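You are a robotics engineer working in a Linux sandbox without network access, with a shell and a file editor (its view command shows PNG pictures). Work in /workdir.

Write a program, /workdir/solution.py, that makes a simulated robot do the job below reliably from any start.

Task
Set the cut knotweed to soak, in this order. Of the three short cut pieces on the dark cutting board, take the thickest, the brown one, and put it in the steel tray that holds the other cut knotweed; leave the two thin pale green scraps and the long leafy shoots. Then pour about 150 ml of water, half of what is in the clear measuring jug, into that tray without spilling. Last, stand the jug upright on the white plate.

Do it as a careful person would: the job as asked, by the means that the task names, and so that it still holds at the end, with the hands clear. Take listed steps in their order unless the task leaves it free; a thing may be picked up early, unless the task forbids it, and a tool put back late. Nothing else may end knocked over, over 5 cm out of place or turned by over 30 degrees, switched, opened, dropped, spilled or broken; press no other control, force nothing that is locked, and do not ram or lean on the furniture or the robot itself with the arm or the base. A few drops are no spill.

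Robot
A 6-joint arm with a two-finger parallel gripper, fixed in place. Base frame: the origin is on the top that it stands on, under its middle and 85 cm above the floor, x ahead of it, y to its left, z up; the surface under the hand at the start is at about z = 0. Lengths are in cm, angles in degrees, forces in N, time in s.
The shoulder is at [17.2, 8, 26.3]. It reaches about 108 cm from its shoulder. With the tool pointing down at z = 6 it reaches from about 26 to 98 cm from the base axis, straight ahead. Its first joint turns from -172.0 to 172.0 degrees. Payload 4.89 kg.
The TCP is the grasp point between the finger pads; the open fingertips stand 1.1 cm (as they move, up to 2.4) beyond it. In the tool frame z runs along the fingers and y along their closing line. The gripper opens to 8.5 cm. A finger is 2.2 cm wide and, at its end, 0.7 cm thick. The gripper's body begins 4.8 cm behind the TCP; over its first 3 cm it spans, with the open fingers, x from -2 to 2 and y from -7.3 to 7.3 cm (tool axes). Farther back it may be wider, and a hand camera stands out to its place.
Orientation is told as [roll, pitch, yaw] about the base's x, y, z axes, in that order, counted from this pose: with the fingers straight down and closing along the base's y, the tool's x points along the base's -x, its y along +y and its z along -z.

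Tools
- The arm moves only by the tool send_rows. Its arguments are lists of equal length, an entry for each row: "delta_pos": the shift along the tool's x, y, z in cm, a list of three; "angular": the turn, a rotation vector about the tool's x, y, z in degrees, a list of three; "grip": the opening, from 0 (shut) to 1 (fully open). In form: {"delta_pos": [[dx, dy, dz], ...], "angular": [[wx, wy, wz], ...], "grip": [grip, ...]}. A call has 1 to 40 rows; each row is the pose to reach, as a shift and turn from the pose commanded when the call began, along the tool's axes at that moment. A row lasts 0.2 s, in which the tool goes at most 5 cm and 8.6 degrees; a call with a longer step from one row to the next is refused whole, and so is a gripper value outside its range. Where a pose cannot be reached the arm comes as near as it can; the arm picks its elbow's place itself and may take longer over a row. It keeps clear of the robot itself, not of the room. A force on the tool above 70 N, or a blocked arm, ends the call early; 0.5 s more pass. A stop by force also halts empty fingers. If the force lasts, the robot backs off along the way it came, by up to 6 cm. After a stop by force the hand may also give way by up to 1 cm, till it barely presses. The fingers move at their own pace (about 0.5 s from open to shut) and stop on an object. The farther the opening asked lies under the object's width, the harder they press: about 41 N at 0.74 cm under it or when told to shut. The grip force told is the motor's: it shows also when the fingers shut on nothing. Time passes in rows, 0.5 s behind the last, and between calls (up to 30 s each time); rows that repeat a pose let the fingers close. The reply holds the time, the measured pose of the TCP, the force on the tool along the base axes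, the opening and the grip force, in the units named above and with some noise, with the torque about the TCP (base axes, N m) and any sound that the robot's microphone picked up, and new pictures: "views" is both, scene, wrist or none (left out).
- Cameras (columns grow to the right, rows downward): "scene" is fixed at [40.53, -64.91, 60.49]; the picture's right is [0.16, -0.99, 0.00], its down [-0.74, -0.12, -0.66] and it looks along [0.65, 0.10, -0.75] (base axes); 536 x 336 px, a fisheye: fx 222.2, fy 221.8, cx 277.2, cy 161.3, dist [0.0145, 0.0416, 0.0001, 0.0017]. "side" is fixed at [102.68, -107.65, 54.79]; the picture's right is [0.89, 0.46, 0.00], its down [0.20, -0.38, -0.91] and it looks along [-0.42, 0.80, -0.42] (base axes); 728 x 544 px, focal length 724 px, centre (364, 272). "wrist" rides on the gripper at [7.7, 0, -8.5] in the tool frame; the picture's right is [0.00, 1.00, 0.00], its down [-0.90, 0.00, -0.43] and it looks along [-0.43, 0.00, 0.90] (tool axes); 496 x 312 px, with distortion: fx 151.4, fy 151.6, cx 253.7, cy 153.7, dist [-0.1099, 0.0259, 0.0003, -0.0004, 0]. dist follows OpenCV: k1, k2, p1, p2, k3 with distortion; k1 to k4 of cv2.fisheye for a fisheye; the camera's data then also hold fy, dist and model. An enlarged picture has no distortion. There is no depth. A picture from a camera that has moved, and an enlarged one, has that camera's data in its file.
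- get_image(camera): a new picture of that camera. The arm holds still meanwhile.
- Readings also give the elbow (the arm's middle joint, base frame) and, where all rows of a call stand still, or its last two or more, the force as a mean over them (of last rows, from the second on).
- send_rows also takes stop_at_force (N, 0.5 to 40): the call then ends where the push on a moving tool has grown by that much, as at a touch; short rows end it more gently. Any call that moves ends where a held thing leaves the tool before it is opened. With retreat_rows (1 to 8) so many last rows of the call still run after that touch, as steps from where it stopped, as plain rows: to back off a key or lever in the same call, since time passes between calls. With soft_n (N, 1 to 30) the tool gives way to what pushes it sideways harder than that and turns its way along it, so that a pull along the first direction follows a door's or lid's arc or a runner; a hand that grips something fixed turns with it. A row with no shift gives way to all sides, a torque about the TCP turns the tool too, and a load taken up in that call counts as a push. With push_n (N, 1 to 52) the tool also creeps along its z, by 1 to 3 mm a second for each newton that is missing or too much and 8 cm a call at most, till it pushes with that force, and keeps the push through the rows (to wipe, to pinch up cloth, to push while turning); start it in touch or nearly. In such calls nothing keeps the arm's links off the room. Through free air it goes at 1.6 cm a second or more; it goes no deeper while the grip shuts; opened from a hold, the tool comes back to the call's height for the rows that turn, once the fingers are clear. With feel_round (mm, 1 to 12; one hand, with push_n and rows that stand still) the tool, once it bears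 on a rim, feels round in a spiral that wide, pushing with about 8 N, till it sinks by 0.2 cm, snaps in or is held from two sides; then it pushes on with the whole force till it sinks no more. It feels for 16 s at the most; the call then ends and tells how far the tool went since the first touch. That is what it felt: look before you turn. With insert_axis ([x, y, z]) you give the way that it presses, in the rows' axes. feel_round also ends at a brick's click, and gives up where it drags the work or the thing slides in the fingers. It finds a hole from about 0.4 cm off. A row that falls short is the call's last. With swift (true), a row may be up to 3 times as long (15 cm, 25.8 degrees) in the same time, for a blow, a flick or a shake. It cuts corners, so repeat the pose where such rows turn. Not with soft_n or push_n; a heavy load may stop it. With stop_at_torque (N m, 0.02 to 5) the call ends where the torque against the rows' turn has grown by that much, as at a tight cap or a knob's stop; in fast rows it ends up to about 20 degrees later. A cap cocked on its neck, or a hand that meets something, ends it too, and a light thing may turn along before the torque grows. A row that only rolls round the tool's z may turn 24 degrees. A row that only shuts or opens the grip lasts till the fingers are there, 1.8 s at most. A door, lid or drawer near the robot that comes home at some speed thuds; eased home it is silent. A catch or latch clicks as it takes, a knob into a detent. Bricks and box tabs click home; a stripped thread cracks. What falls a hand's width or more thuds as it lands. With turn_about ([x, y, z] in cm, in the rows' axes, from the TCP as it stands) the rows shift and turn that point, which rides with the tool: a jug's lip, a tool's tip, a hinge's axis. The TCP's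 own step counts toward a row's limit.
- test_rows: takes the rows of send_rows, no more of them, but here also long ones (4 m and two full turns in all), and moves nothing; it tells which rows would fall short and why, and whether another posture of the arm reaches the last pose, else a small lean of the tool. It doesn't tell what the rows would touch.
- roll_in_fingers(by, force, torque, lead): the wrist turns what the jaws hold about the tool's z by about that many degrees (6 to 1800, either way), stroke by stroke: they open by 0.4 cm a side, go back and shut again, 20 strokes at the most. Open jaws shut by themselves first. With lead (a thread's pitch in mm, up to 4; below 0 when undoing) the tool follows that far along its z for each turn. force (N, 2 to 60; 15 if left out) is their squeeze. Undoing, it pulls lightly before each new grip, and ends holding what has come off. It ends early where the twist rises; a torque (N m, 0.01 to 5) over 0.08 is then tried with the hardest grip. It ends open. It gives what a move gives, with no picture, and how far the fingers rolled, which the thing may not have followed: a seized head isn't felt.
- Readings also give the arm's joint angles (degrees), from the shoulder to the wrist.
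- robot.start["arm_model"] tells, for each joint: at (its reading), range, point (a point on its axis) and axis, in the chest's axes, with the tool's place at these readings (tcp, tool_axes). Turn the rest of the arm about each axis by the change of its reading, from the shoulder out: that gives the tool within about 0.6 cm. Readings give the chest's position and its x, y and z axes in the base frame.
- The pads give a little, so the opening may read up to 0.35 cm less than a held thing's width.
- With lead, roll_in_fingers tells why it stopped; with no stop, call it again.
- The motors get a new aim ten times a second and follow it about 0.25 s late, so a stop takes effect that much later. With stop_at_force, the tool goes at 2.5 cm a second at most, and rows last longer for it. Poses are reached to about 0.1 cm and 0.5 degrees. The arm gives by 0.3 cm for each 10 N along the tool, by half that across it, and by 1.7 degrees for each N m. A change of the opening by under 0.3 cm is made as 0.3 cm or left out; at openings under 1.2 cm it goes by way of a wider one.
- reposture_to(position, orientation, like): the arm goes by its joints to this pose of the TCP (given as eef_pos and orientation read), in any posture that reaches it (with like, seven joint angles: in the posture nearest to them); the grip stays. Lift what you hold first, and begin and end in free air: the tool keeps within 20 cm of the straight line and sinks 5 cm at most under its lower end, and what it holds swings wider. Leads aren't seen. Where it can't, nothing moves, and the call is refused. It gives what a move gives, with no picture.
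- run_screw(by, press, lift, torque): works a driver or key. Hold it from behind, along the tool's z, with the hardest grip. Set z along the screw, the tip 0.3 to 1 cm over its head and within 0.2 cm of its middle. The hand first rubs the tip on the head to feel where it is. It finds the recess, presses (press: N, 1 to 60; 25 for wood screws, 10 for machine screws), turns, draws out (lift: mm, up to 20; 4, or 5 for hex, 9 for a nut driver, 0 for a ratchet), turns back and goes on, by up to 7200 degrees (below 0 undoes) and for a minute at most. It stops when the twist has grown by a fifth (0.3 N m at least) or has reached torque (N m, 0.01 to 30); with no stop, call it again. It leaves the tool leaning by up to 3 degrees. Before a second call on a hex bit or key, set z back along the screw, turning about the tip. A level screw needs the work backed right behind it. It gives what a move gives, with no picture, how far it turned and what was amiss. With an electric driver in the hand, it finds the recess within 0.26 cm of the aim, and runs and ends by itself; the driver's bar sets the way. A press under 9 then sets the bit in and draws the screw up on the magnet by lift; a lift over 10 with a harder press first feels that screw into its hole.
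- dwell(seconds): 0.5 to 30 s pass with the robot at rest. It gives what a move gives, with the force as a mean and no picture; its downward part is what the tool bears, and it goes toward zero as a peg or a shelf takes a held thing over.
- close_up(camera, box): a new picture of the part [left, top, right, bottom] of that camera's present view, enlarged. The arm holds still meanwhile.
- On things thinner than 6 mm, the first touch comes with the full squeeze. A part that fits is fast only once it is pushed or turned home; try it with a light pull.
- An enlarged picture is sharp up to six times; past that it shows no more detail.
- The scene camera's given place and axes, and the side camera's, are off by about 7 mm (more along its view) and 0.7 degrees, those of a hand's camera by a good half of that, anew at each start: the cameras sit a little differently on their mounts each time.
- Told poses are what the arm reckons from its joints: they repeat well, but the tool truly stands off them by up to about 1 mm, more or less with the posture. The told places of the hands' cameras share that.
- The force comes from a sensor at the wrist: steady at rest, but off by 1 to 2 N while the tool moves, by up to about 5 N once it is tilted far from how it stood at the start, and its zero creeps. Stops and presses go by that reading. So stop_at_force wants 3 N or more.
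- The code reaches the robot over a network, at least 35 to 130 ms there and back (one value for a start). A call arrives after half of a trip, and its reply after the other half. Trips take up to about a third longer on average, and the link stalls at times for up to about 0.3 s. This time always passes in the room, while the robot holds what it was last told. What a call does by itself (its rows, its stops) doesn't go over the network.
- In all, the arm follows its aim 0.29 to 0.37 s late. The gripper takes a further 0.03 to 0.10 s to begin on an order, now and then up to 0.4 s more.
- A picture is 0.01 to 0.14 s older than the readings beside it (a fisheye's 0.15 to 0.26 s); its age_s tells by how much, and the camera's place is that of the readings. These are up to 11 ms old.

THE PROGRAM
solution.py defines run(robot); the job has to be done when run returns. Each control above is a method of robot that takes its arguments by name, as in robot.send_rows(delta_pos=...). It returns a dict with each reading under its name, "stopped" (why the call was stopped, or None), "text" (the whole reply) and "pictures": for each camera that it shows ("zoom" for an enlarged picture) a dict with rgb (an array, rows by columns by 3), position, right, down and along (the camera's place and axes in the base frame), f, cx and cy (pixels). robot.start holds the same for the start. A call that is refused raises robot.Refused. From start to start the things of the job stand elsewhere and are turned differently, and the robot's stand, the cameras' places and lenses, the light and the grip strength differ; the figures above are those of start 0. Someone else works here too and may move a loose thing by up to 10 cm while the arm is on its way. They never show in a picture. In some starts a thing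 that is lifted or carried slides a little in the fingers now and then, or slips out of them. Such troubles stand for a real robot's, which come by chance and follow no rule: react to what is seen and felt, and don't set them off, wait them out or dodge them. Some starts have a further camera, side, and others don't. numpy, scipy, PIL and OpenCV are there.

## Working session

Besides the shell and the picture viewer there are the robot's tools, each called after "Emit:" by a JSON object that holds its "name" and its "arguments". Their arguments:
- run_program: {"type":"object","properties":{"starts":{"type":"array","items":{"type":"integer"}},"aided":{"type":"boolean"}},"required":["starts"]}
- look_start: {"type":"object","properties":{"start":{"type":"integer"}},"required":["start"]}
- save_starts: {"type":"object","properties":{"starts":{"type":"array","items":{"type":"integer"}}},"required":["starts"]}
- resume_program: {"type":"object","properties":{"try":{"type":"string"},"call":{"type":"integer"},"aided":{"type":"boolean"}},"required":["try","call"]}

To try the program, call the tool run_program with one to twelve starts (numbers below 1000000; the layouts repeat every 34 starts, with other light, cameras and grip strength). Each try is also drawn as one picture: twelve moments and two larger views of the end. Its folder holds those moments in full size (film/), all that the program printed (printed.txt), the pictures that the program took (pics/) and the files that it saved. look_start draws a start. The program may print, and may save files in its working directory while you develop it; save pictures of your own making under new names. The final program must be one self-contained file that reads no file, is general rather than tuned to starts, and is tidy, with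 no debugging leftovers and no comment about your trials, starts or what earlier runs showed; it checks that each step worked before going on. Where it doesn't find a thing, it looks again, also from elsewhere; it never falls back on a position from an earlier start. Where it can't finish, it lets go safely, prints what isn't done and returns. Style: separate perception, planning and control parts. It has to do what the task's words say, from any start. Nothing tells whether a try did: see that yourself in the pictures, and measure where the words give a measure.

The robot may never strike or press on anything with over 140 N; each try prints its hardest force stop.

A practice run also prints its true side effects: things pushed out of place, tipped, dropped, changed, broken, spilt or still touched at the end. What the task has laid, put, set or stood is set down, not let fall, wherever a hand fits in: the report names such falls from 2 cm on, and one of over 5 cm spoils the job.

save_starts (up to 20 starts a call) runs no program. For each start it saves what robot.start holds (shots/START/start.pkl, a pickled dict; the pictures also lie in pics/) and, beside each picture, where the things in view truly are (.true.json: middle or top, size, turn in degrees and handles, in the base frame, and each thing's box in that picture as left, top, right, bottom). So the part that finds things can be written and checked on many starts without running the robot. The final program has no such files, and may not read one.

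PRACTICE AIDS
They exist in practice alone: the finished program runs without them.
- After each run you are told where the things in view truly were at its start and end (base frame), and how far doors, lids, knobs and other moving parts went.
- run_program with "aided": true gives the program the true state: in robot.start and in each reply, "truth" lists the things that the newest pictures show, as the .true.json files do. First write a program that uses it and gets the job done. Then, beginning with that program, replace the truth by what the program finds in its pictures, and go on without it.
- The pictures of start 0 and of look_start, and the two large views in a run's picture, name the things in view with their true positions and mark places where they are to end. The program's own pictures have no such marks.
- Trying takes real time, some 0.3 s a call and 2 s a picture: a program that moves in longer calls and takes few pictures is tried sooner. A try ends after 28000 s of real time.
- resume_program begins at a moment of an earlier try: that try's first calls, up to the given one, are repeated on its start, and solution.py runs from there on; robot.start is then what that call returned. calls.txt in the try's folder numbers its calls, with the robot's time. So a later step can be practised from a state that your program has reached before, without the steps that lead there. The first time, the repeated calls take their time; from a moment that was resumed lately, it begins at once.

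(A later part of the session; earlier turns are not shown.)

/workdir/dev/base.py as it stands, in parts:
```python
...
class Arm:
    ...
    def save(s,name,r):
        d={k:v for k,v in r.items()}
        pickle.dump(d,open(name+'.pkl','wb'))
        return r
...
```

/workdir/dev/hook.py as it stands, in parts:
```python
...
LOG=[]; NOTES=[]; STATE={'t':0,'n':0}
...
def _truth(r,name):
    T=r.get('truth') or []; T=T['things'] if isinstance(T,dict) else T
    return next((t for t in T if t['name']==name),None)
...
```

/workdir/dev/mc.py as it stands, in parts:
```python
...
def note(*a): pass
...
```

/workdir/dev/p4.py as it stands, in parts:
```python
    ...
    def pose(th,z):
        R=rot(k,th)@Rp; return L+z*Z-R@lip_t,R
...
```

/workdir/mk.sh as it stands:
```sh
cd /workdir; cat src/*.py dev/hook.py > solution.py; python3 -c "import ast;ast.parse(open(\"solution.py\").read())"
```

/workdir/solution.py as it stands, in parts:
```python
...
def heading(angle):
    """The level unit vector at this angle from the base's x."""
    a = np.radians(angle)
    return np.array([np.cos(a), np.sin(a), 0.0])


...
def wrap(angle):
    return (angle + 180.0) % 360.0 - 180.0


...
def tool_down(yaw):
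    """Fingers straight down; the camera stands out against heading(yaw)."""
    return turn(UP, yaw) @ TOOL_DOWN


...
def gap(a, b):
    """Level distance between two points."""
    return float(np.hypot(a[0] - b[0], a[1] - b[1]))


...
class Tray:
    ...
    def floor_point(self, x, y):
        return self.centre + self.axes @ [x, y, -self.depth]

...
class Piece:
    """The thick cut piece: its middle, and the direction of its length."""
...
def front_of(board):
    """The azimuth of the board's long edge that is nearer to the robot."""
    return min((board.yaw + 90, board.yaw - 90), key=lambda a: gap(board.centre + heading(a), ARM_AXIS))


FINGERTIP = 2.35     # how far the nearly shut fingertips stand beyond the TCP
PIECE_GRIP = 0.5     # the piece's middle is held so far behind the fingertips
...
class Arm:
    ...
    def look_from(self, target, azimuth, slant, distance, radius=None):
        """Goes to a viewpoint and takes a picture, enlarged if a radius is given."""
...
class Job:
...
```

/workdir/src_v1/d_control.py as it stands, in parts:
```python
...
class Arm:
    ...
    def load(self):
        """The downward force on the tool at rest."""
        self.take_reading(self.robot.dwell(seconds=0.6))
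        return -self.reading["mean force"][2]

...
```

```bash
cd /workdir && cat > dev/hop.py <<'EOF'


SPOT=[None]
def piece_place(tray, contents, near_yaw):
    x,y,cross=SPOT[0]
    sy=-np.sign(tray.axes[2,1]); sx=-np.sign(contents[:,0].mean())
    position = tray.floor_point(x*sx, y*sy) + tray.axes[:, 2] * (Piece.thickness / 2 + FINGERTIP - PIECE_GRIP)
    quarter = min((0,180) if cross else (90, -90), key=lambda q: abs(wrap(tray.pose[2] + q - near_yaw+5)))
    return position, tray.axes @ tool_down(quarter)
def where(r):
    T=r.get('truth') or []; T=T['things'] if isinstance(T,dict) else T
    p=[t for t in T if t['name']=='knotweed piece' and t['size'][0]==4.9]; t=_truth(r,'steel tray')
    if not p or not t: return None
    d=np.array(p[0]['centre'])-t['centre']
    return np.array([d@heading(-52),d@heading(38),p[0]['centre'][2],(p[0]['yaw']+52+45)%180-45,p[0]['tilt']])
_work=Job.work
def work(s):
    _work(s); a=s.arm
    note('HOP spot',SPOT[0])
    last=None
    for e in LOG:
        w=where(e)
        if w is not None and abs(w[0])<10 and abs(w[1])<8 and w[2]<3.5 and (last is None or np.abs(w-last)[:2].max()>0.25): note('HOP seen',e['last']['time_s'],w); last=w
    a.look_from(s.tray.centre,front_of(s.board),15,30)
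    n=0
    for k in range(80):
        r=a.robot.r.dwell(seconds=3.0); w=where(r)
        if k%20==19 or w is None:
            w2=where(a.robot.r.get_image(camera='wrist'))
            if w is None or np.abs(w2-w).max()>0.3: note('HOP stale',w,w2)
            w=w2
        if last is None or np.abs(w-last)[:2].max()>0.25 or abs(w[3]-last[3])>5: note('HOP move',r['time_s'],w); n+=1
        last=w
    note('HOP end',last); print('moves',n)
Job.work=work
_run2=run
def run(robot):
    c=_truth(robot.start,'measuring jug')['centre']
    SPOT[0]=min(PLAN,key=lambda p:gap(p[0],c))[1]; _run2(robot)
EOF
cat > mkhop.py <<'EOF'
import sys,pickle,os
P=pickle.load(open('/workdir/dev/layouts.pkl','rb'))
plan=[(P[int(a.split(':')[0])%34]['measuring jug']['centre'],[float(v) for v in a.split(':')[1].split(',')]) for a in sys.argv[1:]]
os.system('sh /workdir/mk.sh'); open('/workdir/solution.py','a').write(open('/workdir/dev/hop.py').read()+'PLAN=%r\n'%plan)
EOF
python3 mkhop.py 57:3.5,3.5,0 66:3.5,1.0,0 72:3.5,4.5,1 110:3.5,-1.5,0; python3 -c "
from PIL import Image
a=[Image.open('runs/023_start110/pics/%s.png'%n).convert('RGB') for n in ('016_zoom','041_zoom')]
im=Image.new('RGB',(1488,468))
for k,i in enumerate(a): im.paste(i.resize((744,468),Image.BICUBIC),(k*744,0))
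im.save('/tmp/w.png')"
```

```text
(no output)
```

View /tmp/w.png

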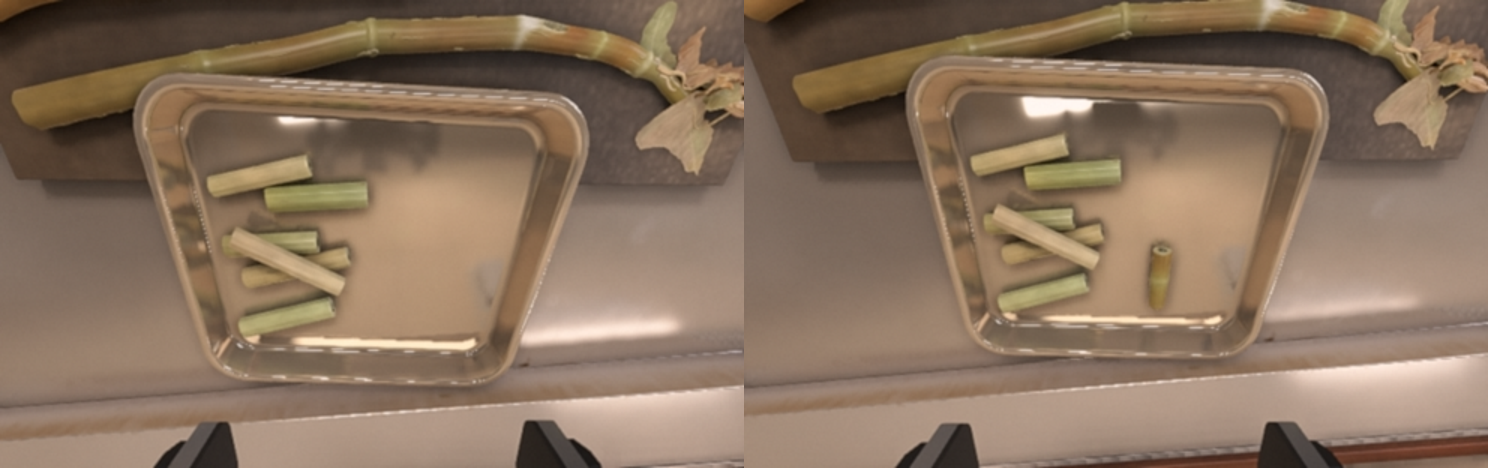

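Emit:
{"name": "run_program", "arguments": {"starts": [57,66,72,110], "aided": true}}

```text
start 57: the program ran to its end; ended at 466 s after 163 calls; force stops 0; side effects: none; picture: runs/027_start57/film.png
truly, at the start (base frame, cm): knotweed piece middle [69.3, -35.3, 2.6], turned 102.0 degrees; steel tray middle [82.6, -6.6, 2.6], turned -52.0 degrees; measuring jug middle [74.4, -75.5, 7.3], turned 41.0 degrees; side plate middle [53.8, -54.8, 1.0], turned -133.0 degrees; leafy tip of the stout knotweed shoot middle [58.7, -4.5, 2.8], turned 134.0 degrees; leafy tip of the slender knotweed shoot middle [62.7, -8.2, 3.4], turned 159.0 degrees; sixth length of the stout knotweed shoot middle [62.0, -8.9, 2.6], turned 136.0 degrees; fifth length of the stout knotweed shoot middle [65.6, -12.2, 2.7], turned 140.0 degrees; fifth length of the split knotweed shoot middle [65.1, -2.9, 2.4], turned 113.0 degrees; fourth length of the split knotweed shoot middle [66.9, -5.9, 2.5], turned 123.0 degrees; fifth length of the slender knotweed shoot middle [67.5, -11.3, 2.5], turned 135.0 degrees; leafy tip of the split knotweed shoot middle [63.8, 1.6, 2.9], turned 112.0 degrees; fourth length of the stout knotweed shoot middle [69.0, -15.3, 2.8], turned 133.0 degrees; fourth length of the slender knotweed shoot middle [69.6, -13.4, 2.5], turned 135.0 degrees; third length of the split knotweed shoot middle [70.5, -10.5, 2.6], turned 131.0 degrees; thin knotweed offcut middle [65.3, -23.9, 2.3], turned 126.0 degrees
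truly, at the end (base frame, cm): knotweed piece middle [82.1, -0.9, 1.5], turned -48.0 degrees; steel tray middle [82.7, -6.5, 2.6], turned -52.0 degrees; measuring jug middle [54.6, -53.8, 7.9], turned 35.0 degrees; side plate middle [53.8, -54.8, 1.0], turned -133.0 degrees; knotweed piece middle [86.2, -9.7, 3.2], turned -79.0 degrees; knotweed piece middle [81.6, -11.0, 2.5], turned -48.0 degrees; knotweed piece middle [86.4, -9.4, 1.8], turned -39.0 degrees; knotweed piece middle [86.2, -11.4, 2.1], turned -47.0 degrees; knotweed piece middle [82.8, -14.3, 2.6], turned -40.0 degrees; knotweed piece middle [90.0, -7.8, 1.4], turned -45.0 degrees; second length of the split knotweed shoot middle [76.2, -16.1, 2.7], turned 139.0 degrees; third length of the split knotweed shoot middle [70.5, -10.5, 2.6], turned 131.0 degrees; third length of the slender knotweed shoot middle [72.7, -16.8, 2.6], turned 130.0 degrees; fourth length of the slender knotweed shoot middle [69.6, -13.4, 2.5], turned 135.0 degrees; fourth length of the split knotweed shoot middle [66.9, -5.9, 2.5], turned 123.0 degrees; butt end of the split knotweed shoot middle [83.6, -22.5, 2.8], turned 140.0 degrees
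truly, parts that move: induction plate heat dial turns from 210 (shut) to 0 (open) degrees: 210 at the start, 210 to 210 on the way, 210 at the end
moves 4
Done. About 152 ml are left in the jug.

start 66: the program ran to its end; ended at 469 s after 163 calls; force stops 0; side effects: none; picture: runs/027_start66/film.png
truly, at the start (base frame, cm): knotweed piece middle [55.9, -17.3, 2.6], turned -34.0 degrees; steel tray middle [79.0, -3.0, 2.6], turned -52.0 degrees; measuring jug middle [69.5, -70.6, 7.3], turned 35.0 degrees; side plate middle [47.0, -46.2, 1.0], turned 129.0 degrees; thin knotweed offcut middle [61.8, -20.4, 2.3], turned 126.0 degrees; knotweed stub middle [65.9, -22.1, 2.3], turned 143.0 degrees; cutting board middle [64.4, -14.2, 1.0], turned -51.0 degrees; fifth length of the stout knotweed shoot middle [62.1, -8.7, 2.7], turned 140.0 degrees; fourth length of the stout knotweed shoot middle [65.5, -11.8, 2.8], turned 133.0 degrees; third length of the stout knotweed shoot middle [68.8, -15.6, 2.8], turned 130.0 degrees; sixth length of the stout knotweed shoot middle [58.5, -5.4, 2.6], turned 136.0 degrees; leafy tip of the slender knotweed shoot middle [59.1, -4.7, 3.4], turned 159.0 degrees
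truly, at the end (base frame, cm): knotweed piece middle [77.2, -0.1, 1.9], turned 27.0 degrees; steel tray middle [79.2, -2.9, 2.6], turned -52.0 degrees; measuring jug middle [48.4, -45.7, 7.9], turned 30.0 degrees; side plate middle [47.0, -46.2, 1.0], turned 129.0 degrees; knotweed piece middle [82.9, -6.2, 3.2], turned -75.0 degrees; knotweed piece middle [78.0, -7.5, 2.5], turned -48.0 degrees; knotweed piece middle [83.1, -5.8, 1.8], turned -40.0 degrees; knotweed piece middle [82.6, -8.0, 2.1], turned -45.0 degrees; knotweed piece middle [79.3, -10.8, 2.6], turned -40.0 degrees; knotweed piece middle [83.4, -1.2, 1.5], turned -50.0 degrees; second length of the split knotweed shoot middle [72.6, -12.6, 2.7], turned 139.0 degrees; third length of the split knotweed shoot middle [67.0, -7.0, 2.6], turned 131.0 degrees; third length of the slender knotweed shoot middle [69.1, -13.3, 2.6], turned 130.0 degrees; fourth length of the slender knotweed shoot middle [66.0, -9.9, 2.5], turned 135.0 degrees; fourth length of the split knotweed shoot middle [63.3, -2.4, 2.5], turned 123.0 degrees; butt end of the split knotweed shoot middle [80.0, -18.9, 2.8], turned 140.0 degrees
truly, parts that move: induction plate heat dial turns from 210 (shut) to 0 (open) degrees: 210 at the start, 210 to 210 on the way, 210 at the end
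moves 1
Done. About 149 ml are left in the jug.

start 72: the program ran to its end; ended at 507 s after 183 calls; force stops 0; side effects: none; picture: runs/027_start72/film.png
truly, at the start (base frame, cm): knotweed piece middle [68.7, -35.6, 2.6], turned -4.0 degrees; steel tray middle [82.6, -6.6, 2.6], turned -53.0 degrees; measuring jug middle [65.4, -64.8, 7.3], turned -25.0 degrees; side plate middle [46.7, -48.7, 1.0], turned 68.0 degrees
truly, at the end (base frame, cm): knotweed piece middle [83.9, -0.9, 1.4], turned -52.0 degrees; steel tray middle [82.7, -6.5, 2.6], turned -52.0 degrees; measuring jug middle [48.4, -48.3, 7.9], turned 30.0 degrees; side plate middle [46.7, -48.7, 1.0], turned 68.0 degrees; knotweed piece middle [86.2, -9.7, 3.2], turned -79.0 degrees; knotweed piece middle [81.6, -11.1, 2.5], turned -48.0 degrees; knotweed piece middle [86.4, -9.4, 1.8], turned -39.0 degrees; knotweed piece middle [86.2, -11.5, 2.1], turned -47.0 degrees; knotweed piece middle [82.8, -14.3, 2.6], turned -40.0 degrees; knotweed piece middle [89.7, -7.6, 1.4], turned -48.0 degrees; second length of the split knotweed shoot middle [76.2, -16.2, 2.7], turned 139.0 degrees; third length of the split knotweed shoot middle [70.5, -10.5, 2.6], turned 131.0 degrees; third length of the slender knotweed shoot middle [72.7, -16.9, 2.6], turned 130.0 degrees; fourth length of the slender knotweed shoot middle [69.6, -13.4, 2.5], turned 135.0 degrees; fourth length of the split knotweed shoot middle [66.9, -5.9, 2.5], turned 123.0 degrees; butt end of the split knotweed shoot middle [83.6, -22.5, 2.8], turned 140.0 degrees
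truly, parts that move: induction plate heat dial turns from 210 (shut) to 0 (open) degrees: 210 at the start, 210 to 210 on the way, 210 at the end
moves 0
Done. About 147 ml are left in the jug.

start 110: the program ran to its end; ended at 520 s after 181 calls; force stops 0; side effects: none; picture: runs/027_start110/film.png
truly, at the start (base frame, cm): knotweed piece middle [58.8, -23.8, 2.6], turned 101.0 degrees; steel tray middle [75.5, 0.5, 2.6], turned -52.0 degrees; measuring jug middle [70.5, -62.5, 7.3], turned 128.0 degrees; side plate middle [44.4, -46.2, 1.0], turned 127.0 degrees
truly, at the end (base frame, cm): knotweed piece middle [71.8, 2.6, 2.3], turned 27.0 degrees; steel tray middle [75.7, 0.6, 2.6], turned -52.0 degrees; measuring jug middle [45.7, -45.7, 7.9], turned 27.0 degrees; side plate middle [44.4, -46.2, 1.0], turned 127.0 degrees; knotweed piece middle [79.4, -2.5, 3.2], turned -76.0 degrees; knotweed piece middle [74.5, -3.9, 2.5], turned -48.0 degrees; knotweed piece middle [79.5, -2.3, 1.8], turned -41.0 degrees; knotweed piece middle [79.1, -4.4, 2.1], turned -46.0 degrees; knotweed piece middle [75.8, -7.2, 2.6], turned -40.0 degrees; knotweed piece middle [82.9, -0.6, 1.4], turned -47.0 degrees; second length of the split knotweed shoot middle [69.1, -9.1, 2.7], turned 139.0 degrees; third length of the split knotweed shoot middle [63.4, -3.4, 2.6], turned 131.0 degrees; third length of the slender knotweed shoot middle [65.6, -9.8, 2.6], turned 130.0 degrees; fourth length of the slender knotweed shoot middle [62.5, -6.3, 2.5], turned 135.0 degrees; fourth length of the split knotweed shoot middle [59.8, 1.1, 2.5], turned 123.0 degrees; fifth length of the slender knotweed shoot middle [60.4, -4.2, 2.5], turned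 135.0 degrees
truly, parts that move: induction plate heat dial turns from 210 (shut) to 0 (open) degrees: 210 at the start, 210 to 210 on the way, 210 at the end
moves 1
Done. About 152 ml are left in the jug.
```

```bash
cd /workdir && for s in 57 66 72 110; do echo == $s; grep -E "HOP|piece down|piece \[|STOP" runs/027_start$s/notes.txt | cut -c1-130; done; grep -n "def piece_score" -B14 -A48 src/b4_things.py
```

```text
== 57
[15 27] piece [ 69.42 -35.52 100.  ] 0.62 0.45
[18 31] piece [ 69.4  -35.41 101.88] 0.77 0.00
[27 49] piece down True [ 0.06  0.01 -0.07] 1.33 (-0.30 0.00 1.40)
[32 56] piece [82.98 -2.22 36.25] 0.69 0.00
[77 177] HOP spot (3.50 3.50 0.00)
[77 177] HOP seen 56.00 [-3.4   3.29  1.6  90.    8.  ]
[77 177] HOP seen 127.80 [-3.64  2.97  1.6  81.   31.  ]
[77 177] HOP seen 140.40 [-3.79  2.46  1.6  63.   94.  ]
[79 181] HOP move 184.20 [-5.    3.02  1.6  43.   11.  ]
[79 181] HOP move 187.80 [-4.7   2.91  1.6  28.   68.  ]
[79 181] HOP move 191.40 [ -4.58   3.07   1.5   16.   158.  ]
[79 181] HOP move 255.60 [-4.72  3.05  1.5   5.   82.  ]
[79 181] HOP end [-4.78  2.97  1.5   4.   82.  ]
== 66
[15 27] piece [ 55.95 -17.4  146.25] 0.79 0.40
[18 32] piece [ 56.06 -17.5  146.25] 0.86 0.43
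[27 50] piece down True [ 0.04  0.04 -0.15] 1.32 (0.30 0.60 1.70)
[32 57] piece [76.98 -0.45 37.38] 0.73 0.00
[77 181] HOP spot (3.50 1.00 0.00)
[77 181] HOP seen 56.80 [-3.44  0.15  2.   90.    8.  ]
[77 181] HOP seen 173.30 [-2.92 -0.    2.   79.   33.  ]
[79 185] HOP move 284.00 [-3.52  0.21  2.   79.   92.  ]
[79 185] HOP end [-3.44  0.15  1.9  79.   92.  ]
== 72
[15 27] piece [ 68.77 -35.4   -3.  ] 0.75 0.42
[18 31] piece [ 68.72 -35.43  -3.75] 0.87 0.00
[27 50] piece down True [0.05 0.06 0.06] 1.32 (0.30 -0.90 0.10)
[32 58] piece [ 83.56  -1.02 127.  ] 0.69 0.00
[97 219] HOP spot (3.50 4.50 1.00)
[97 219] HOP seen 58.30 [-3.67  4.39  1.4  -1.    8.  ]
[99 222] HOP end [-3.67  4.39  1.4   0.    8.  ]
== 110
[15 29] piece [ 58.8  -24.01 100.75] 0.77 0.44
[18 33] piece [ 58.77 -23.88 101.12] 0.78 0.40
[27 51] piece down True [-0.03 -0.    0.08] 1.33 (-0.70 0.00 0.40)
[32 58] piece [71.99  2.12 36.25] 0.77 0.00
[95 224] HOP spot (3.50 -1.50 0.00)
[95 224] HOP seen 58.00 [-3.49 -1.71  2.3  89.    8.  ]
[97 228] HOP move 231.60 [-3.63 -1.73  2.3  83.    8.  ]
[97 228] HOP end [-3.98 -1.84  2.3  79.    8.  ]
178-
179-
180-class Piece:
181-    """The thick cut piece: its middle, and the direction of its length."""
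182-
183-    length, thickness = 4.9, 1.42
184-
185-    def __init__(self, centre, yaw):
186-        self.centre, self.yaw = np.asarray(centre, float), float(yaw)
187-
188-    def lies_like(self, other):
189-        return gap(self.centre, other.centre) < 1.0 and abs(wrap(2 * (self.yaw - other.yaw))) < 30
190-
191-
192:def piece_score(plane, plant):
193-    """Scores rows of x, y, yaw by how well a bar of the piece's size fits a map of plant colour."""
194-    half_length, half_width = Piece.length / 2, Piece.thickness / 2
195-    along = np.linspace(-1, 1, 13) * (half_length - 0.15)
196-    across = np.linspace(-1, 1, 5) * (half_width - 0.12)
197-    past_ends, past_sides = half_length + np.array([0.25, 0.6]), half_width + np.array([0.22, 0.45])
198-    parts = [grid(x, y, [0.0]) for x, y in ((along, across), (past_ends, across), (-past_ends, across),
199-                                            (along, past_sides), (along, -past_sides))]
200-
201-    def score(trials):
202-        pixels = [plane.pixel(placed(part, trials)).astype(np.float32) for part in parts]
203-        bar, *around_it = (cv2.remap(plant, p[..., 0], p[..., 1], cv2.INTER_LINEAR).mean(1) for p in pixels)
204-        ends, sides = np.sort(around_it[:2], 0), np.sort(around_it[2:], 0)
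205-        return bar - 0.6 * ends[1] - 0.3 * ends[0] - 0.25 * sides[1] - 0.5 * sides[0]
206-    return score
207-
208-
209-def find_piece(view, centre, half, z, allowed):
210-    """The thick piece lying at height z, among the places that `allowed` accepts, or None."""
211-    plane = Map(view, centre, half, z, 8.0)
212-    colour = yellowness(blur(plane.rgb, 0.8))
213-    usable = plane.seen & allowed(plane.points)
214-    if usable.sum() < 100:
215-        return None
216-    plant = np.clip((colour - np.median(colour[usable]) - 0.05) / 0.27, 0, 1) * plane.seen
217-    score = piece_score(plane, plant.astype(np.float32))
218-    spots = plane.points[::2, ::2][(usable & (blur(plant, 2.0) > 0.55))[::2, ::2]]
219-    if not len(spots):
220-        return None
221-    yaws = np.arange(0, 180, 10.0)
222-    trials = np.c_[np.repeat(spots[:, :2], len(yaws), 0), np.tile(yaws, len(spots))]
223-    values = scores_of(score, trials)
224-    pose, value = climb(score, trials[np.argmax(values)], [0.1, 0.1, 3.0])
225-    note('piece',pose,value, values[np.hypot(*(trials[:,:2]-pose[:2]).T)>3].max(initial=0))
226-    return Piece(at_height(pose, z), pose[2]) if value > 0.55 else None
```

```bash
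cd /workdir && sed -i 's/for k in range(80):/for k in range(160):/; s/if k%20==19 or w is None:/if w is None:/' dev/hop.py && python3 mkhop.py 57:3.5,4.5,1 66:3.5,4.5,1 108:3.5,4.5,1 110:4.0,3.0,1 69:4.0,3.0,1 70:4.0,3.0,1
```

```text
(no output)
```

Emit:
{"name": "run_program", "arguments": {"starts": [57,66,108,110,69,70], "aided": true}}

```text
start 57: the program ran to its end; ended at 759 s after 240 calls; force stops 0; side effects: none; picture: runs/028_start57/film.png
truly, at the start (base frame, cm): knotweed piece middle [69.3, -35.3, 2.6], turned 102.0 degrees; steel tray middle [82.6, -6.6, 2.6], turned -52.0 degrees; measuring jug middle [74.4, -75.5, 7.3], turned 41.0 degrees; side plate middle [53.8, -54.8, 1.0], turned -133.0 degrees; leafy tip of the stout knotweed shoot middle [58.7, -4.5, 2.8], turned 134.0 degrees; leafy tip of the slender knotweed shoot middle [62.7, -8.2, 3.4], turned 159.0 degrees; sixth length of the stout knotweed shoot middle [62.0, -8.9, 2.6], turned 136.0 degrees; fifth length of the stout knotweed shoot middle [65.6, -12.2, 2.7], turned 140.0 degrees; fifth length of the split knotweed shoot middle [65.1, -2.9, 2.4], turned 113.0 degrees; fourth length of the split knotweed shoot middle [66.9, -5.9, 2.5], turned 123.0 degrees; fifth length of the slender knotweed shoot middle [67.5, -11.3, 2.5], turned 135.0 degrees; leafy tip of the split knotweed shoot middle [63.8, 1.6, 2.9], turned 112.0 degrees; fourth length of the stout knotweed shoot middle [69.0, -15.3, 2.8], turned 133.0 degrees; fourth length of the slender knotweed shoot middle [69.6, -13.4, 2.5], turned 135.0 degrees; third length of the split knotweed shoot middle [70.5, -10.5, 2.6], turned 131.0 degrees; thin knotweed offcut middle [65.3, -23.9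, 2.3], turned 126.0 degrees
truly, at the end (base frame, cm): knotweed piece middle [82.8, -1.7, 1.6], turned -52.0 degrees; steel tray middle [82.9, -6.4, 2.6], turned -51.0 degrees; measuring jug middle [54.8, -53.9, 7.9], turned 36.0 degrees; side plate middle [53.8, -54.8, 1.0], turned -133.0 degrees; knotweed piece middle [86.8, -9.2, 3.1], turned -79.0 degrees; knotweed piece middle [81.9, -10.8, 2.5], turned -48.0 degrees; knotweed piece middle [86.8, -9.0, 1.8], turned -40.0 degrees; knotweed piece middle [86.6, -11.1, 2.0], turned -46.0 degrees; knotweed piece middle [83.2, -14.1, 2.5], turned -40.0 degrees; knotweed piece middle [89.5, -7.0, 1.4], turned -51.0 degrees; second length of the split knotweed shoot middle [76.2, -16.1, 2.7], turned 139.0 degrees; third length of the split knotweed shoot middle [70.5, -10.5, 2.6], turned 131.0 degrees; third length of the slender knotweed shoot middle [72.7, -16.8, 2.6], turned 130.0 degrees; fourth length of the slender knotweed shoot middle [69.6, -13.4, 2.5], turned 135.0 degrees; butt end of the split knotweed shoot middle [83.6, -22.5, 2.8], turned 140.0 degrees; fourth length of the split knotweed shoot middle [66.9, -5.9, 2.5], turned 123.0 degrees
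truly, parts that move: induction plate heat dial turns from 210 (shut) to 0 (open) degrees: 210 at the start, 210 to 210 on the way, 210 at the end
moves 1
Done. About 149 ml are left in the jug.

start 66: the program ran to its end; ended at 798 s after 261 calls; force stops 0; side effects: none; picture: runs/028_start66/film.png
truly, at the start (base frame, cm): knotweed piece middle [55.9, -17.3, 2.6], turned -34.0 degrees; steel tray middle [79.0, -3.0, 2.6], turned -52.0 degrees; measuring jug middle [69.5, -70.6, 7.3], turned 35.0 degrees; side plate middle [47.0, -46.2, 1.0], turned 129.0 degrees; thin knotweed offcut middle [61.8, -20.4, 2.3], turned 126.0 degrees; knotweed stub middle [65.9, -22.1, 2.3], turned 143.0 degrees; cutting board middle [64.4, -14.2, 1.0], turned -51.0 degrees; fifth length of the stout knotweed shoot middle [62.1, -8.7, 2.7], turned 140.0 degrees; fourth length of the stout knotweed shoot middle [65.5, -11.8, 2.8], turned 133.0 degrees; third length of the stout knotweed shoot middle [68.8, -15.6, 2.8], turned 130.0 degrees; sixth length of the stout knotweed shoot middle [58.5, -5.4, 2.6], turned 136.0 degrees; leafy tip of the slender knotweed shoot middle [59.1, -4.7, 3.4], turned 159.0 degrees
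truly, at the end (base frame, cm): knotweed piece middle [78.7, 2.4, 1.5], turned -54.0 degrees; steel tray middle [79.3, -2.8, 2.6], turned -51.0 degrees; measuring jug middle [48.3, -45.6, 7.9], turned 30.0 degrees; side plate middle [47.0, -46.2, 1.0], turned 129.0 degrees; knotweed piece middle [83.4, -5.6, 3.1], turned -70.0 degrees; knotweed piece middle [78.3, -7.3, 2.5], turned -48.0 degrees; knotweed piece middle [83.3, -5.6, 1.8], turned -38.0 degrees; knotweed piece middle [82.9, -7.4, 2.0], turned -45.0 degrees; knotweed piece middle [79.6, -10.6, 2.5], turned -40.0 degrees; knotweed piece middle [85.4, -5.1, 1.6], turned -44.0 degrees; second length of the split knotweed shoot middle [72.6, -12.6, 2.7], turned 139.0 degrees; third length of the split knotweed shoot middle [67.0, -7.0, 2.6], turned 131.0 degrees; third length of the slender knotweed shoot middle [69.1, -13.3, 2.6], turned 130.0 degrees; fourth length of the slender knotweed shoot middle [66.0, -9.9, 2.5], turned 135.0 degrees; fourth length of the split knotweed shoot middle [63.3, -2.4, 2.5], turned 123.0 degrees; butt end of the split knotweed shoot middle [80.0, -19.0, 2.8], turned 140.0 degrees
truly, parts that move: induction plate heat dial turns from 210 (shut) to 0 (open) degrees: 210 at the start, 210 to 210 on the way, 210 at the end
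moves 4
Done. About 150 ml are left in the jug.

start 108: the program ran to its end; ended at 769 s after 239 calls; force stops 0; side effects: none; picture: runs/028_start108/film.png
truly, at the start (base frame, cm): knotweed piece middle [71.4, -26.8, 2.6], turned -166.0 degrees; steel tray middle [75.5, 0.5, 2.6], turned -52.0 degrees; measuring jug middle [57.3, -59.5, 7.3], turned 42.0 degrees; side plate middle [36.9, -38.3, 1.0], turned 79.0 degrees; leafy tip of the slender knotweed shoot middle [55.6, -1.1, 3.4], turned 159.0 degrees; thin knotweed offcut middle [58.2, -16.8, 2.3], turned 126.0 degrees; sixth length of the stout knotweed shoot middle [55.0, -1.8, 2.6], turned 136.0 degrees; fifth length of the stout knotweed shoot middle [58.5, -5.1, 2.7], turned 140.0 degrees; fourth length of the stout knotweed shoot middle [61.9, -8.3, 2.8], turned 133.0 degrees; sixth length of the slender knotweed shoot middle [58.7, -2.9, 2.6], turned 152.0 degrees; leafy tip of the stout knotweed shoot middle [51.6, 2.6, 2.8], turned 134.0 degrees; fifth length of the slender knotweed shoot middle [60.4, -4.2, 2.5], turned 135.0 degrees; fourth length of the slender knotweed shoot middle [62.5, -6.3, 2.5], turned 135.0 degrees; knotweed stub middle [62.4, -18.6, 2.3], turned 143.0 degrees; cutting board middle [60.9, -10.6, 1.0], turned -51.0 degrees; third length of the stout knotweed shoot middle [65.3, -12.1, 2.8], turned 130.0 degrees
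truly, at the end (base frame, cm): knotweed piece middle [74.0, 7.8, 1.5], turned -50.0 degrees; steel tray middle [75.8, 0.7, 2.6], turned -51.0 degrees; measuring jug middle [38.5, -38.2, 7.9], turned 12.0 degrees; side plate middle [36.9, -38.3, 1.0], turned 79.0 degrees; knotweed piece middle [79.6, -2.3, 3.1], turned -73.0 degrees; knotweed piece middle [74.9, -3.7, 2.5], turned -48.0 degrees; knotweed piece middle [79.7, -2.1, 1.8], turned -40.0 degrees; knotweed piece middle [79.4, -4.1, 2.0], turned -45.0 degrees; knotweed piece middle [76.1, -7.0, 2.5], turned -40.0 degrees; knotweed piece middle [81.8, -1.8, 1.6], turned -44.0 degrees; second length of the split knotweed shoot middle [69.1, -9.1, 2.7], turned 139.0 degrees; third length of the split knotweed shoot middle [63.4, -3.4, 2.6], turned 131.0 degrees; third length of the slender knotweed shoot middle [65.6, -9.8, 2.6], turned 130.0 degrees; fourth length of the slender knotweed shoot middle [62.5, -6.3, 2.5], turned 135.0 degrees; butt end of the split knotweed shoot middle [76.5, -15.4, 2.8], turned 140.0 degrees; fourth length of the split knotweed shoot middle [59.8, 1.1, 2.5], turned 123.0 degrees
truly, parts that move: induction plate heat dial turns from 210 (shut) to 0 (open) degrees: 210 at the start, 210 to 210 on the way, 210 at the end
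moves 2
Done. About 157 ml are left in the jug.

start 110: the program ran to its end; ended at 819 s after 257 calls; force stops 0; side effects: none; picture: runs/028_start110/film.png
truly, at the start (base frame, cm): knotweed piece middle [58.8, -23.8, 2.6], turned 101.0 degrees; steel tray middle [75.5, 0.5, 2.6], turned -52.0 degrees; measuring jug middle [70.5, -62.5, 7.3], turned 128.0 degrees; side plate middle [44.4, -46.2, 1.0], turned 127.0 degrees
truly, at the end (base frame, cm): knotweed piece middle [76.2, 5.2, 1.5], turned -54.0 degrees; steel tray middle [75.8, 0.7, 2.6], turned -51.0 degrees; measuring jug middle [45.8, -45.7, 7.9], turned 28.0 degrees; side plate middle [44.4, -46.2, 1.0], turned 127.0 degrees; knotweed piece middle [74.9, -3.7, 2.5], turned -48.0 degrees; knotweed piece middle [79.8, -2.1, 1.9], turned -40.0 degrees; knotweed piece middle [79.4, -4.2, 2.0], turned -43.0 degrees; knotweed piece middle [76.2, -7.0, 2.5], turned -40.0 degrees; knotweed piece middle [81.0, -1.3, 1.6], turned -39.0 degrees; knotweed piece middle [83.0, 0.8, 1.3], turned -43.0 degrees; second length of the split knotweed shoot middle [69.1, -9.1, 2.7], turned 139.0 degrees; third length of the split knotweed shoot middle [63.4, -3.4, 2.6], turned 131.0 degrees; third length of the slender knotweed shoot middle [65.6, -9.8, 2.6], turned 130.0 degrees; fourth length of the slender knotweed shoot middle [62.5, -6.3, 2.5], turned 135.0 degrees; butt end of the split knotweed shoot middle [76.5, -15.4, 2.8], turned 140.0 degrees; fourth length of the split knotweed shoot middle [59.8, 1.1, 2.5], turned 123.0 degrees
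truly, parts that move: induction plate heat dial turns from 210 (shut) to 0 (open) degrees: 210 at the start, 210 to 210 on the way, 210 at the end
moves 4
Done. About 155 ml are left in the jug.

start 69: the program ran to its end; ended at 812 s after 257 calls; force stops 0; side effects: none; picture: runs/028_start69/film.png
truly, at the start (base frame, cm): knotweed piece middle [67.0, -33.3, 2.6], turned -70.0 degrees; steel tray middle [79.0, -3.0, 2.6], turned -52.0 degrees; measuring jug middle [68.6, -70.7, 7.3], turned -46.0 degrees; side plate middle [38.6, -37.0, 1.0], turned -158.0 degrees; thin knotweed offcut middle [61.8, -20.4, 2.3], turned 126.0 degrees; knotweed stub middle [65.9, -22.1, 2.3], turned 143.0 degrees; sixth length of the stout knotweed shoot middle [58.5, -5.4, 2.6], turned 136.0 degrees; leafy tip of the slender knotweed shoot middle [59.1, -4.7, 3.4], turned 159.0 degrees; fifth length of the stout knotweed shoot middle [62.1, -8.7, 2.7], turned 140.0 degrees; cutting board middle [64.4, -14.2, 1.0], turned -51.0 degrees; fourth length of the stout knotweed shoot middle [65.5, -11.8, 2.8], turned 133.0 degrees; leafy tip of the stout knotweed shoot middle [55.1, -1.0, 2.8], turned 134.0 degrees; sixth length of the slender knotweed shoot middle [62.3, -6.5, 2.6], turned 152.0 degrees; third length of the stout knotweed shoot middle [68.8, -15.6, 2.8], turned 130.0 degrees; fifth length of the slender knotweed shoot middle [63.9, -7.7, 2.5], turned 135.0 degrees
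truly, at the end (base frame, cm): knotweed piece middle [78.9, 2.3, 1.6], turned 130.0 degrees; steel tray middle [79.3, -2.8, 2.6], turned -51.0 degrees; measuring jug middle [40.1, -36.9, 7.9], turned 16.0 degrees; side plate middle [38.6, -37.0, 1.0], turned -158.0 degrees; knotweed piece middle [83.3, -5.6, 3.1], turned -79.0 degrees; knotweed piece middle [78.3, -7.3, 2.5], turned -47.0 degrees; knotweed piece middle [83.3, -5.5, 1.8], turned -40.0 degrees; knotweed piece middle [83.1, -7.6, 2.0], turned -45.0 degrees; knotweed piece middle [79.6, -10.6, 2.5], turned -40.0 degrees; knotweed piece middle [86.4, -4.2, 1.4], turned -51.0 degrees; second length of the split knotweed shoot middle [72.6, -12.6, 2.7], turned 139.0 degrees; third length of the split knotweed shoot middle [67.0, -7.0, 2.6], turned 131.0 degrees; third length of the slender knotweed shoot middle [69.1, -13.3, 2.6], turned 130.0 degrees; fourth length of the slender knotweed shoot middle [66.0, -9.9, 2.5], turned 135.0 degrees; fourth length of the split knotweed shoot middle [63.3, -2.4, 2.5], turned 123.0 degrees; butt end of the split knotweed shoot middle [80.0, -19.0, 2.8], turned 140.0 degrees
truly, parts that move: induction plate heat dial turns from 210 (shut) to 0 (open) degrees: 210 at the start, 210 to 210 on the way, 210 at the end; top larder cabinet drawer slides from 0 (shut) to 495 (open) mm: 0 at the start, 0 to 0 on the way, 0 at the end
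moves 0
Done. About 152 ml are left in the jug.

start 70: the program ran to its end; ended at 819 s after 259 calls; force stops 0; side effects: none; picture: runs/028_start70/film.png
truly, at the start (base frame, cm): knotweed piece middle [52.9, -17.7, 2.6], turned 53.0 degrees; steel tray middle [82.6, -6.6, 2.6], turned -53.0 degrees; measuring jug middle [81.8, -69.4, 7.3], turned -130.0 degrees; side plate middle [60.7, -59.9, 1.0], turned 36.0 degrees
truly, at the end (base frame, cm): knotweed piece middle [82.5, -1.5, 1.6], turned -50.0 degrees; steel tray middle [82.9, -6.4, 2.6], turned -51.0 degrees; measuring jug middle [62.0, -59.0, 7.9], turned 40.0 degrees; side plate middle [60.7, -59.9, 1.0], turned 36.0 degrees; knotweed piece middle [86.7, -9.2, 3.1], turned -78.0 degrees; knotweed piece middle [81.9, -10.9, 2.5], turned -48.0 degrees; knotweed piece middle [86.8, -9.1, 1.8], turned -40.0 degrees; knotweed piece middle [86.5, -11.1, 2.0], turned -47.0 degrees; knotweed piece middle [83.2, -14.1, 2.5], turned -40.0 degrees; knotweed piece middle [89.0, -8.8, 1.6], turned -47.0 degrees; second length of the split knotweed shoot middle [76.2, -16.2, 2.7], turned 139.0 degrees; third length of the split knotweed shoot middle [70.5, -10.5, 2.6], turned 131.0 degrees; third length of the slender knotweed shoot middle [72.7, -16.9, 2.6], turned 130.0 degrees; fourth length of the slender knotweed shoot middle [69.6, -13.4, 2.5], turned 135.0 degrees; fourth length of the split knotweed shoot middle [66.9, -6.0, 2.5], turned 123.0 degrees; butt end of the split knotweed shoot middle [83.6, -22.5, 2.8], turned 140.0 degrees
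truly, parts that move: induction plate heat dial turns from 210 (shut) to 0 (open) degrees: 210 at the start, 210 to 210 on the way, 210 at the end; top larder cabinet drawer slides from 0 (shut) to 495 (open) mm: 0 at the start, 0 to 0 on the way, 0 at the end
moves 0
Done. About 149 ml are left in the jug.
```

```bash
cd /workdir; for s in 57 66 108 110 69 70; do echo == $s; grep -E "HOP|piece down|STOP|tray stayed" runs/028_start$s/notes.txt | cut -c1-130; done
```

```text
== 57
[25 48] tray stayed 0.00 0.23
[27 53] piece down True [0.   0.03 0.07] 1.36 (0.00 -0.40 0.80)
[53 106] tray stayed 0.40 0.40
[77 183] HOP spot (3.50 4.50 1.00)
[77 183] HOP seen 61.70 [-3.24  4.3   1.4   0.    8.  ]
[77 183] HOP seen 133.80 [-3.55  3.41  1.5  -1.   91.  ]
[80 188] HOP move 352.10 [-3.6   3.19  1.5   0.   68.  ]
[80 188] HOP end [-3.77  2.81  1.6   0.   68.  ]
== 66
[25 45] tray stayed 1.70 0.23
[29 55] piece down True [ 0.   -0.05  0.02] 1.32 (-0.20 -0.10 0.90)
[49 95] piece down True [ 0.01 -0.01  0.05] 1.32 (0.30 0.20 1.30)
[75 148] tray stayed 0.57 0.42
[99 227] HOP spot (3.50 4.50 1.00)
[99 227] HOP seen 103.70 [-3.66  4.25  1.4   0.    8.  ]
[99 227] HOP seen 175.60 [-3.59  4.83  1.3  -4.   98.  ]
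[101 231] HOP move 344.20 [ -4.02   4.28   1.4  -20.   120.  ]
[101 231] HOP move 347.70 [ -4.92   4.1    1.4  -34.   116.  ]
[101 231] HOP move 351.30 [ -4.96   3.24   1.6  -19.    14.  ]
[101 231] HOP move 354.80 [ -4.38   3.17   1.5   -1.   172.  ]
[101 231] HOP end [ -4.47   2.73   1.5   -2.   172.  ]
== 108
[25 45] tray stayed 0.89 0.23
[27 50] piece down True [-0.04 -0.01  0.13] 1.35 (-0.10 0.10 0.60)
[53 102] tray stayed 0.40 0.41
[77 186] HOP spot (3.50 4.50 1.00)
[77 186] HOP seen 58.70 [-3.66  4.25  1.4   0.    8.  ]
[77 186] HOP seen 130.20 [ -7.07   3.62   1.6  -20.    39.  ]
[77 186] HOP seen 143.40 [ -7.06   2.98   1.5  -10.   128.  ]
[79 190] HOP move 356.80 [ -6.52   3.19   1.6  -14.    23.  ]
[79 190] HOP move 360.40 [-6.56  2.97  1.5   0.   98.  ]
[79 190] HOP end [-6.7   2.95  1.5   2.   98.  ]
== 110
[25 50] tray stayed 0.00 0.26
[27 56] piece down True [-0.02  0.03 -0.06] 1.33 (-0.10 0.60 0.00)
[71 149] tray stayed 0.57 0.41
[95 231] HOP spot (4.00 3.00 1.00)
[95 231] HOP seen 64.80 [-3.97  2.72  1.6   0.    8.  ]
[95 231] HOP seen 222.90 [ -2.06   2.88   1.5   -7.   172.  ]
[97 235] HOP move 337.20 [ -3.78   2.96   1.5  -11.   112.  ]
[97 235] HOP move 563.40 [-3.52  3.13  1.6  -4.   31.  ]
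[97 235] HOP move 585.30 [-3.45  3.71  1.5  -4.    6.  ]
[97 235] HOP move 589.00 [ -3.02   3.12   1.5    0.   128.  ]
[97 235] HOP end [ -3.3    3.09   1.5   -2.   172.  ]
== 69
[25 49] tray stayed 0.00 0.25
[27 54] piece down True [0.01 0.02 0.03] 1.34 (-0.40 -0.10 0.70)
[71 148] tray stayed 0.40 0.47
[95 230] HOP spot (4.00 3.00 1.00)
[95 230] HOP seen 62.70 [-4.19  2.76  1.6  -1.    8.  ]
[97 235] HOP end [-4.27  2.82  1.6   2.    8.  ]
== 70
[25 47] tray stayed 0.00 0.24
[27 51] piece down True [-0.   -0.02  0.08] 1.31 (-0.40 0.10 0.10)
[73 158] tray stayed 0.00 0.45
[97 236] HOP spot (4.00 3.00 1.00)
[97 236] HOP seen 60.10 [-3.98  2.86  1.6   1.   38.  ]
[99 240] HOP end [-4.11  2.7   1.6   2.   38.  ]
```

```bash
cd /workdir && ls runs/028_start69/film runs/028_start69/pics | tail -32 | tr '\n' ' '; python3 -c "
from PIL import Image
im=Image.new('RGB',(1500,500))
for k,s in enumerate((69,108)):
    i=Image.open(f'runs/028_start{s}/film.png').convert('RGB').crop((830,630,1100,810)).resize((750,500),Image.BICUBIC); im.paste(i,(750*k,0))
im.save('/tmp/w.png')"
```

```text
046_wrist.json 046_wrist.png 048_zoom.json 048_zoom.png 051_zoom.json 051_zoom.png 053_zoom.json 053_zoom.png 056_wrist.json 056_wrist.png 072_zoom.json 072_zoom.png 074_zoom.json 074_zoom.png 076_zoom.json 076_zoom.png 083_wrist.json 083_wrist.png 091_wrist.json 091_wrist.png 099_wrist.json 099_wrist.png 103_wrist.json 103_wrist.png 116_zoom.json 116_zoom.png 119_zoom.json 119_zoom.png 121_zoom.json 121_zoom.png 124_wrist.json 124_wrist.png 
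```

View /tmp/w.png

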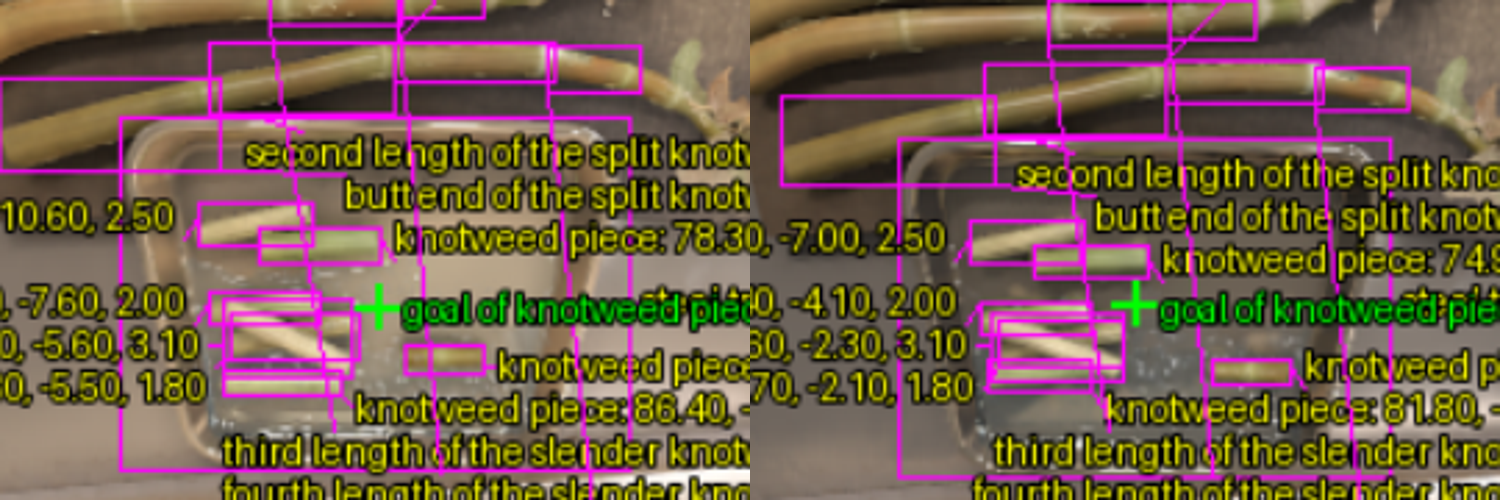

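```bash
cd /workdir && python3 mkhop.py 57:4.0,0.3,1 66:4.0,0.3,1 108:4.0,0.3,1 110:4.0,0.3,1
```

```text
(no output)
```

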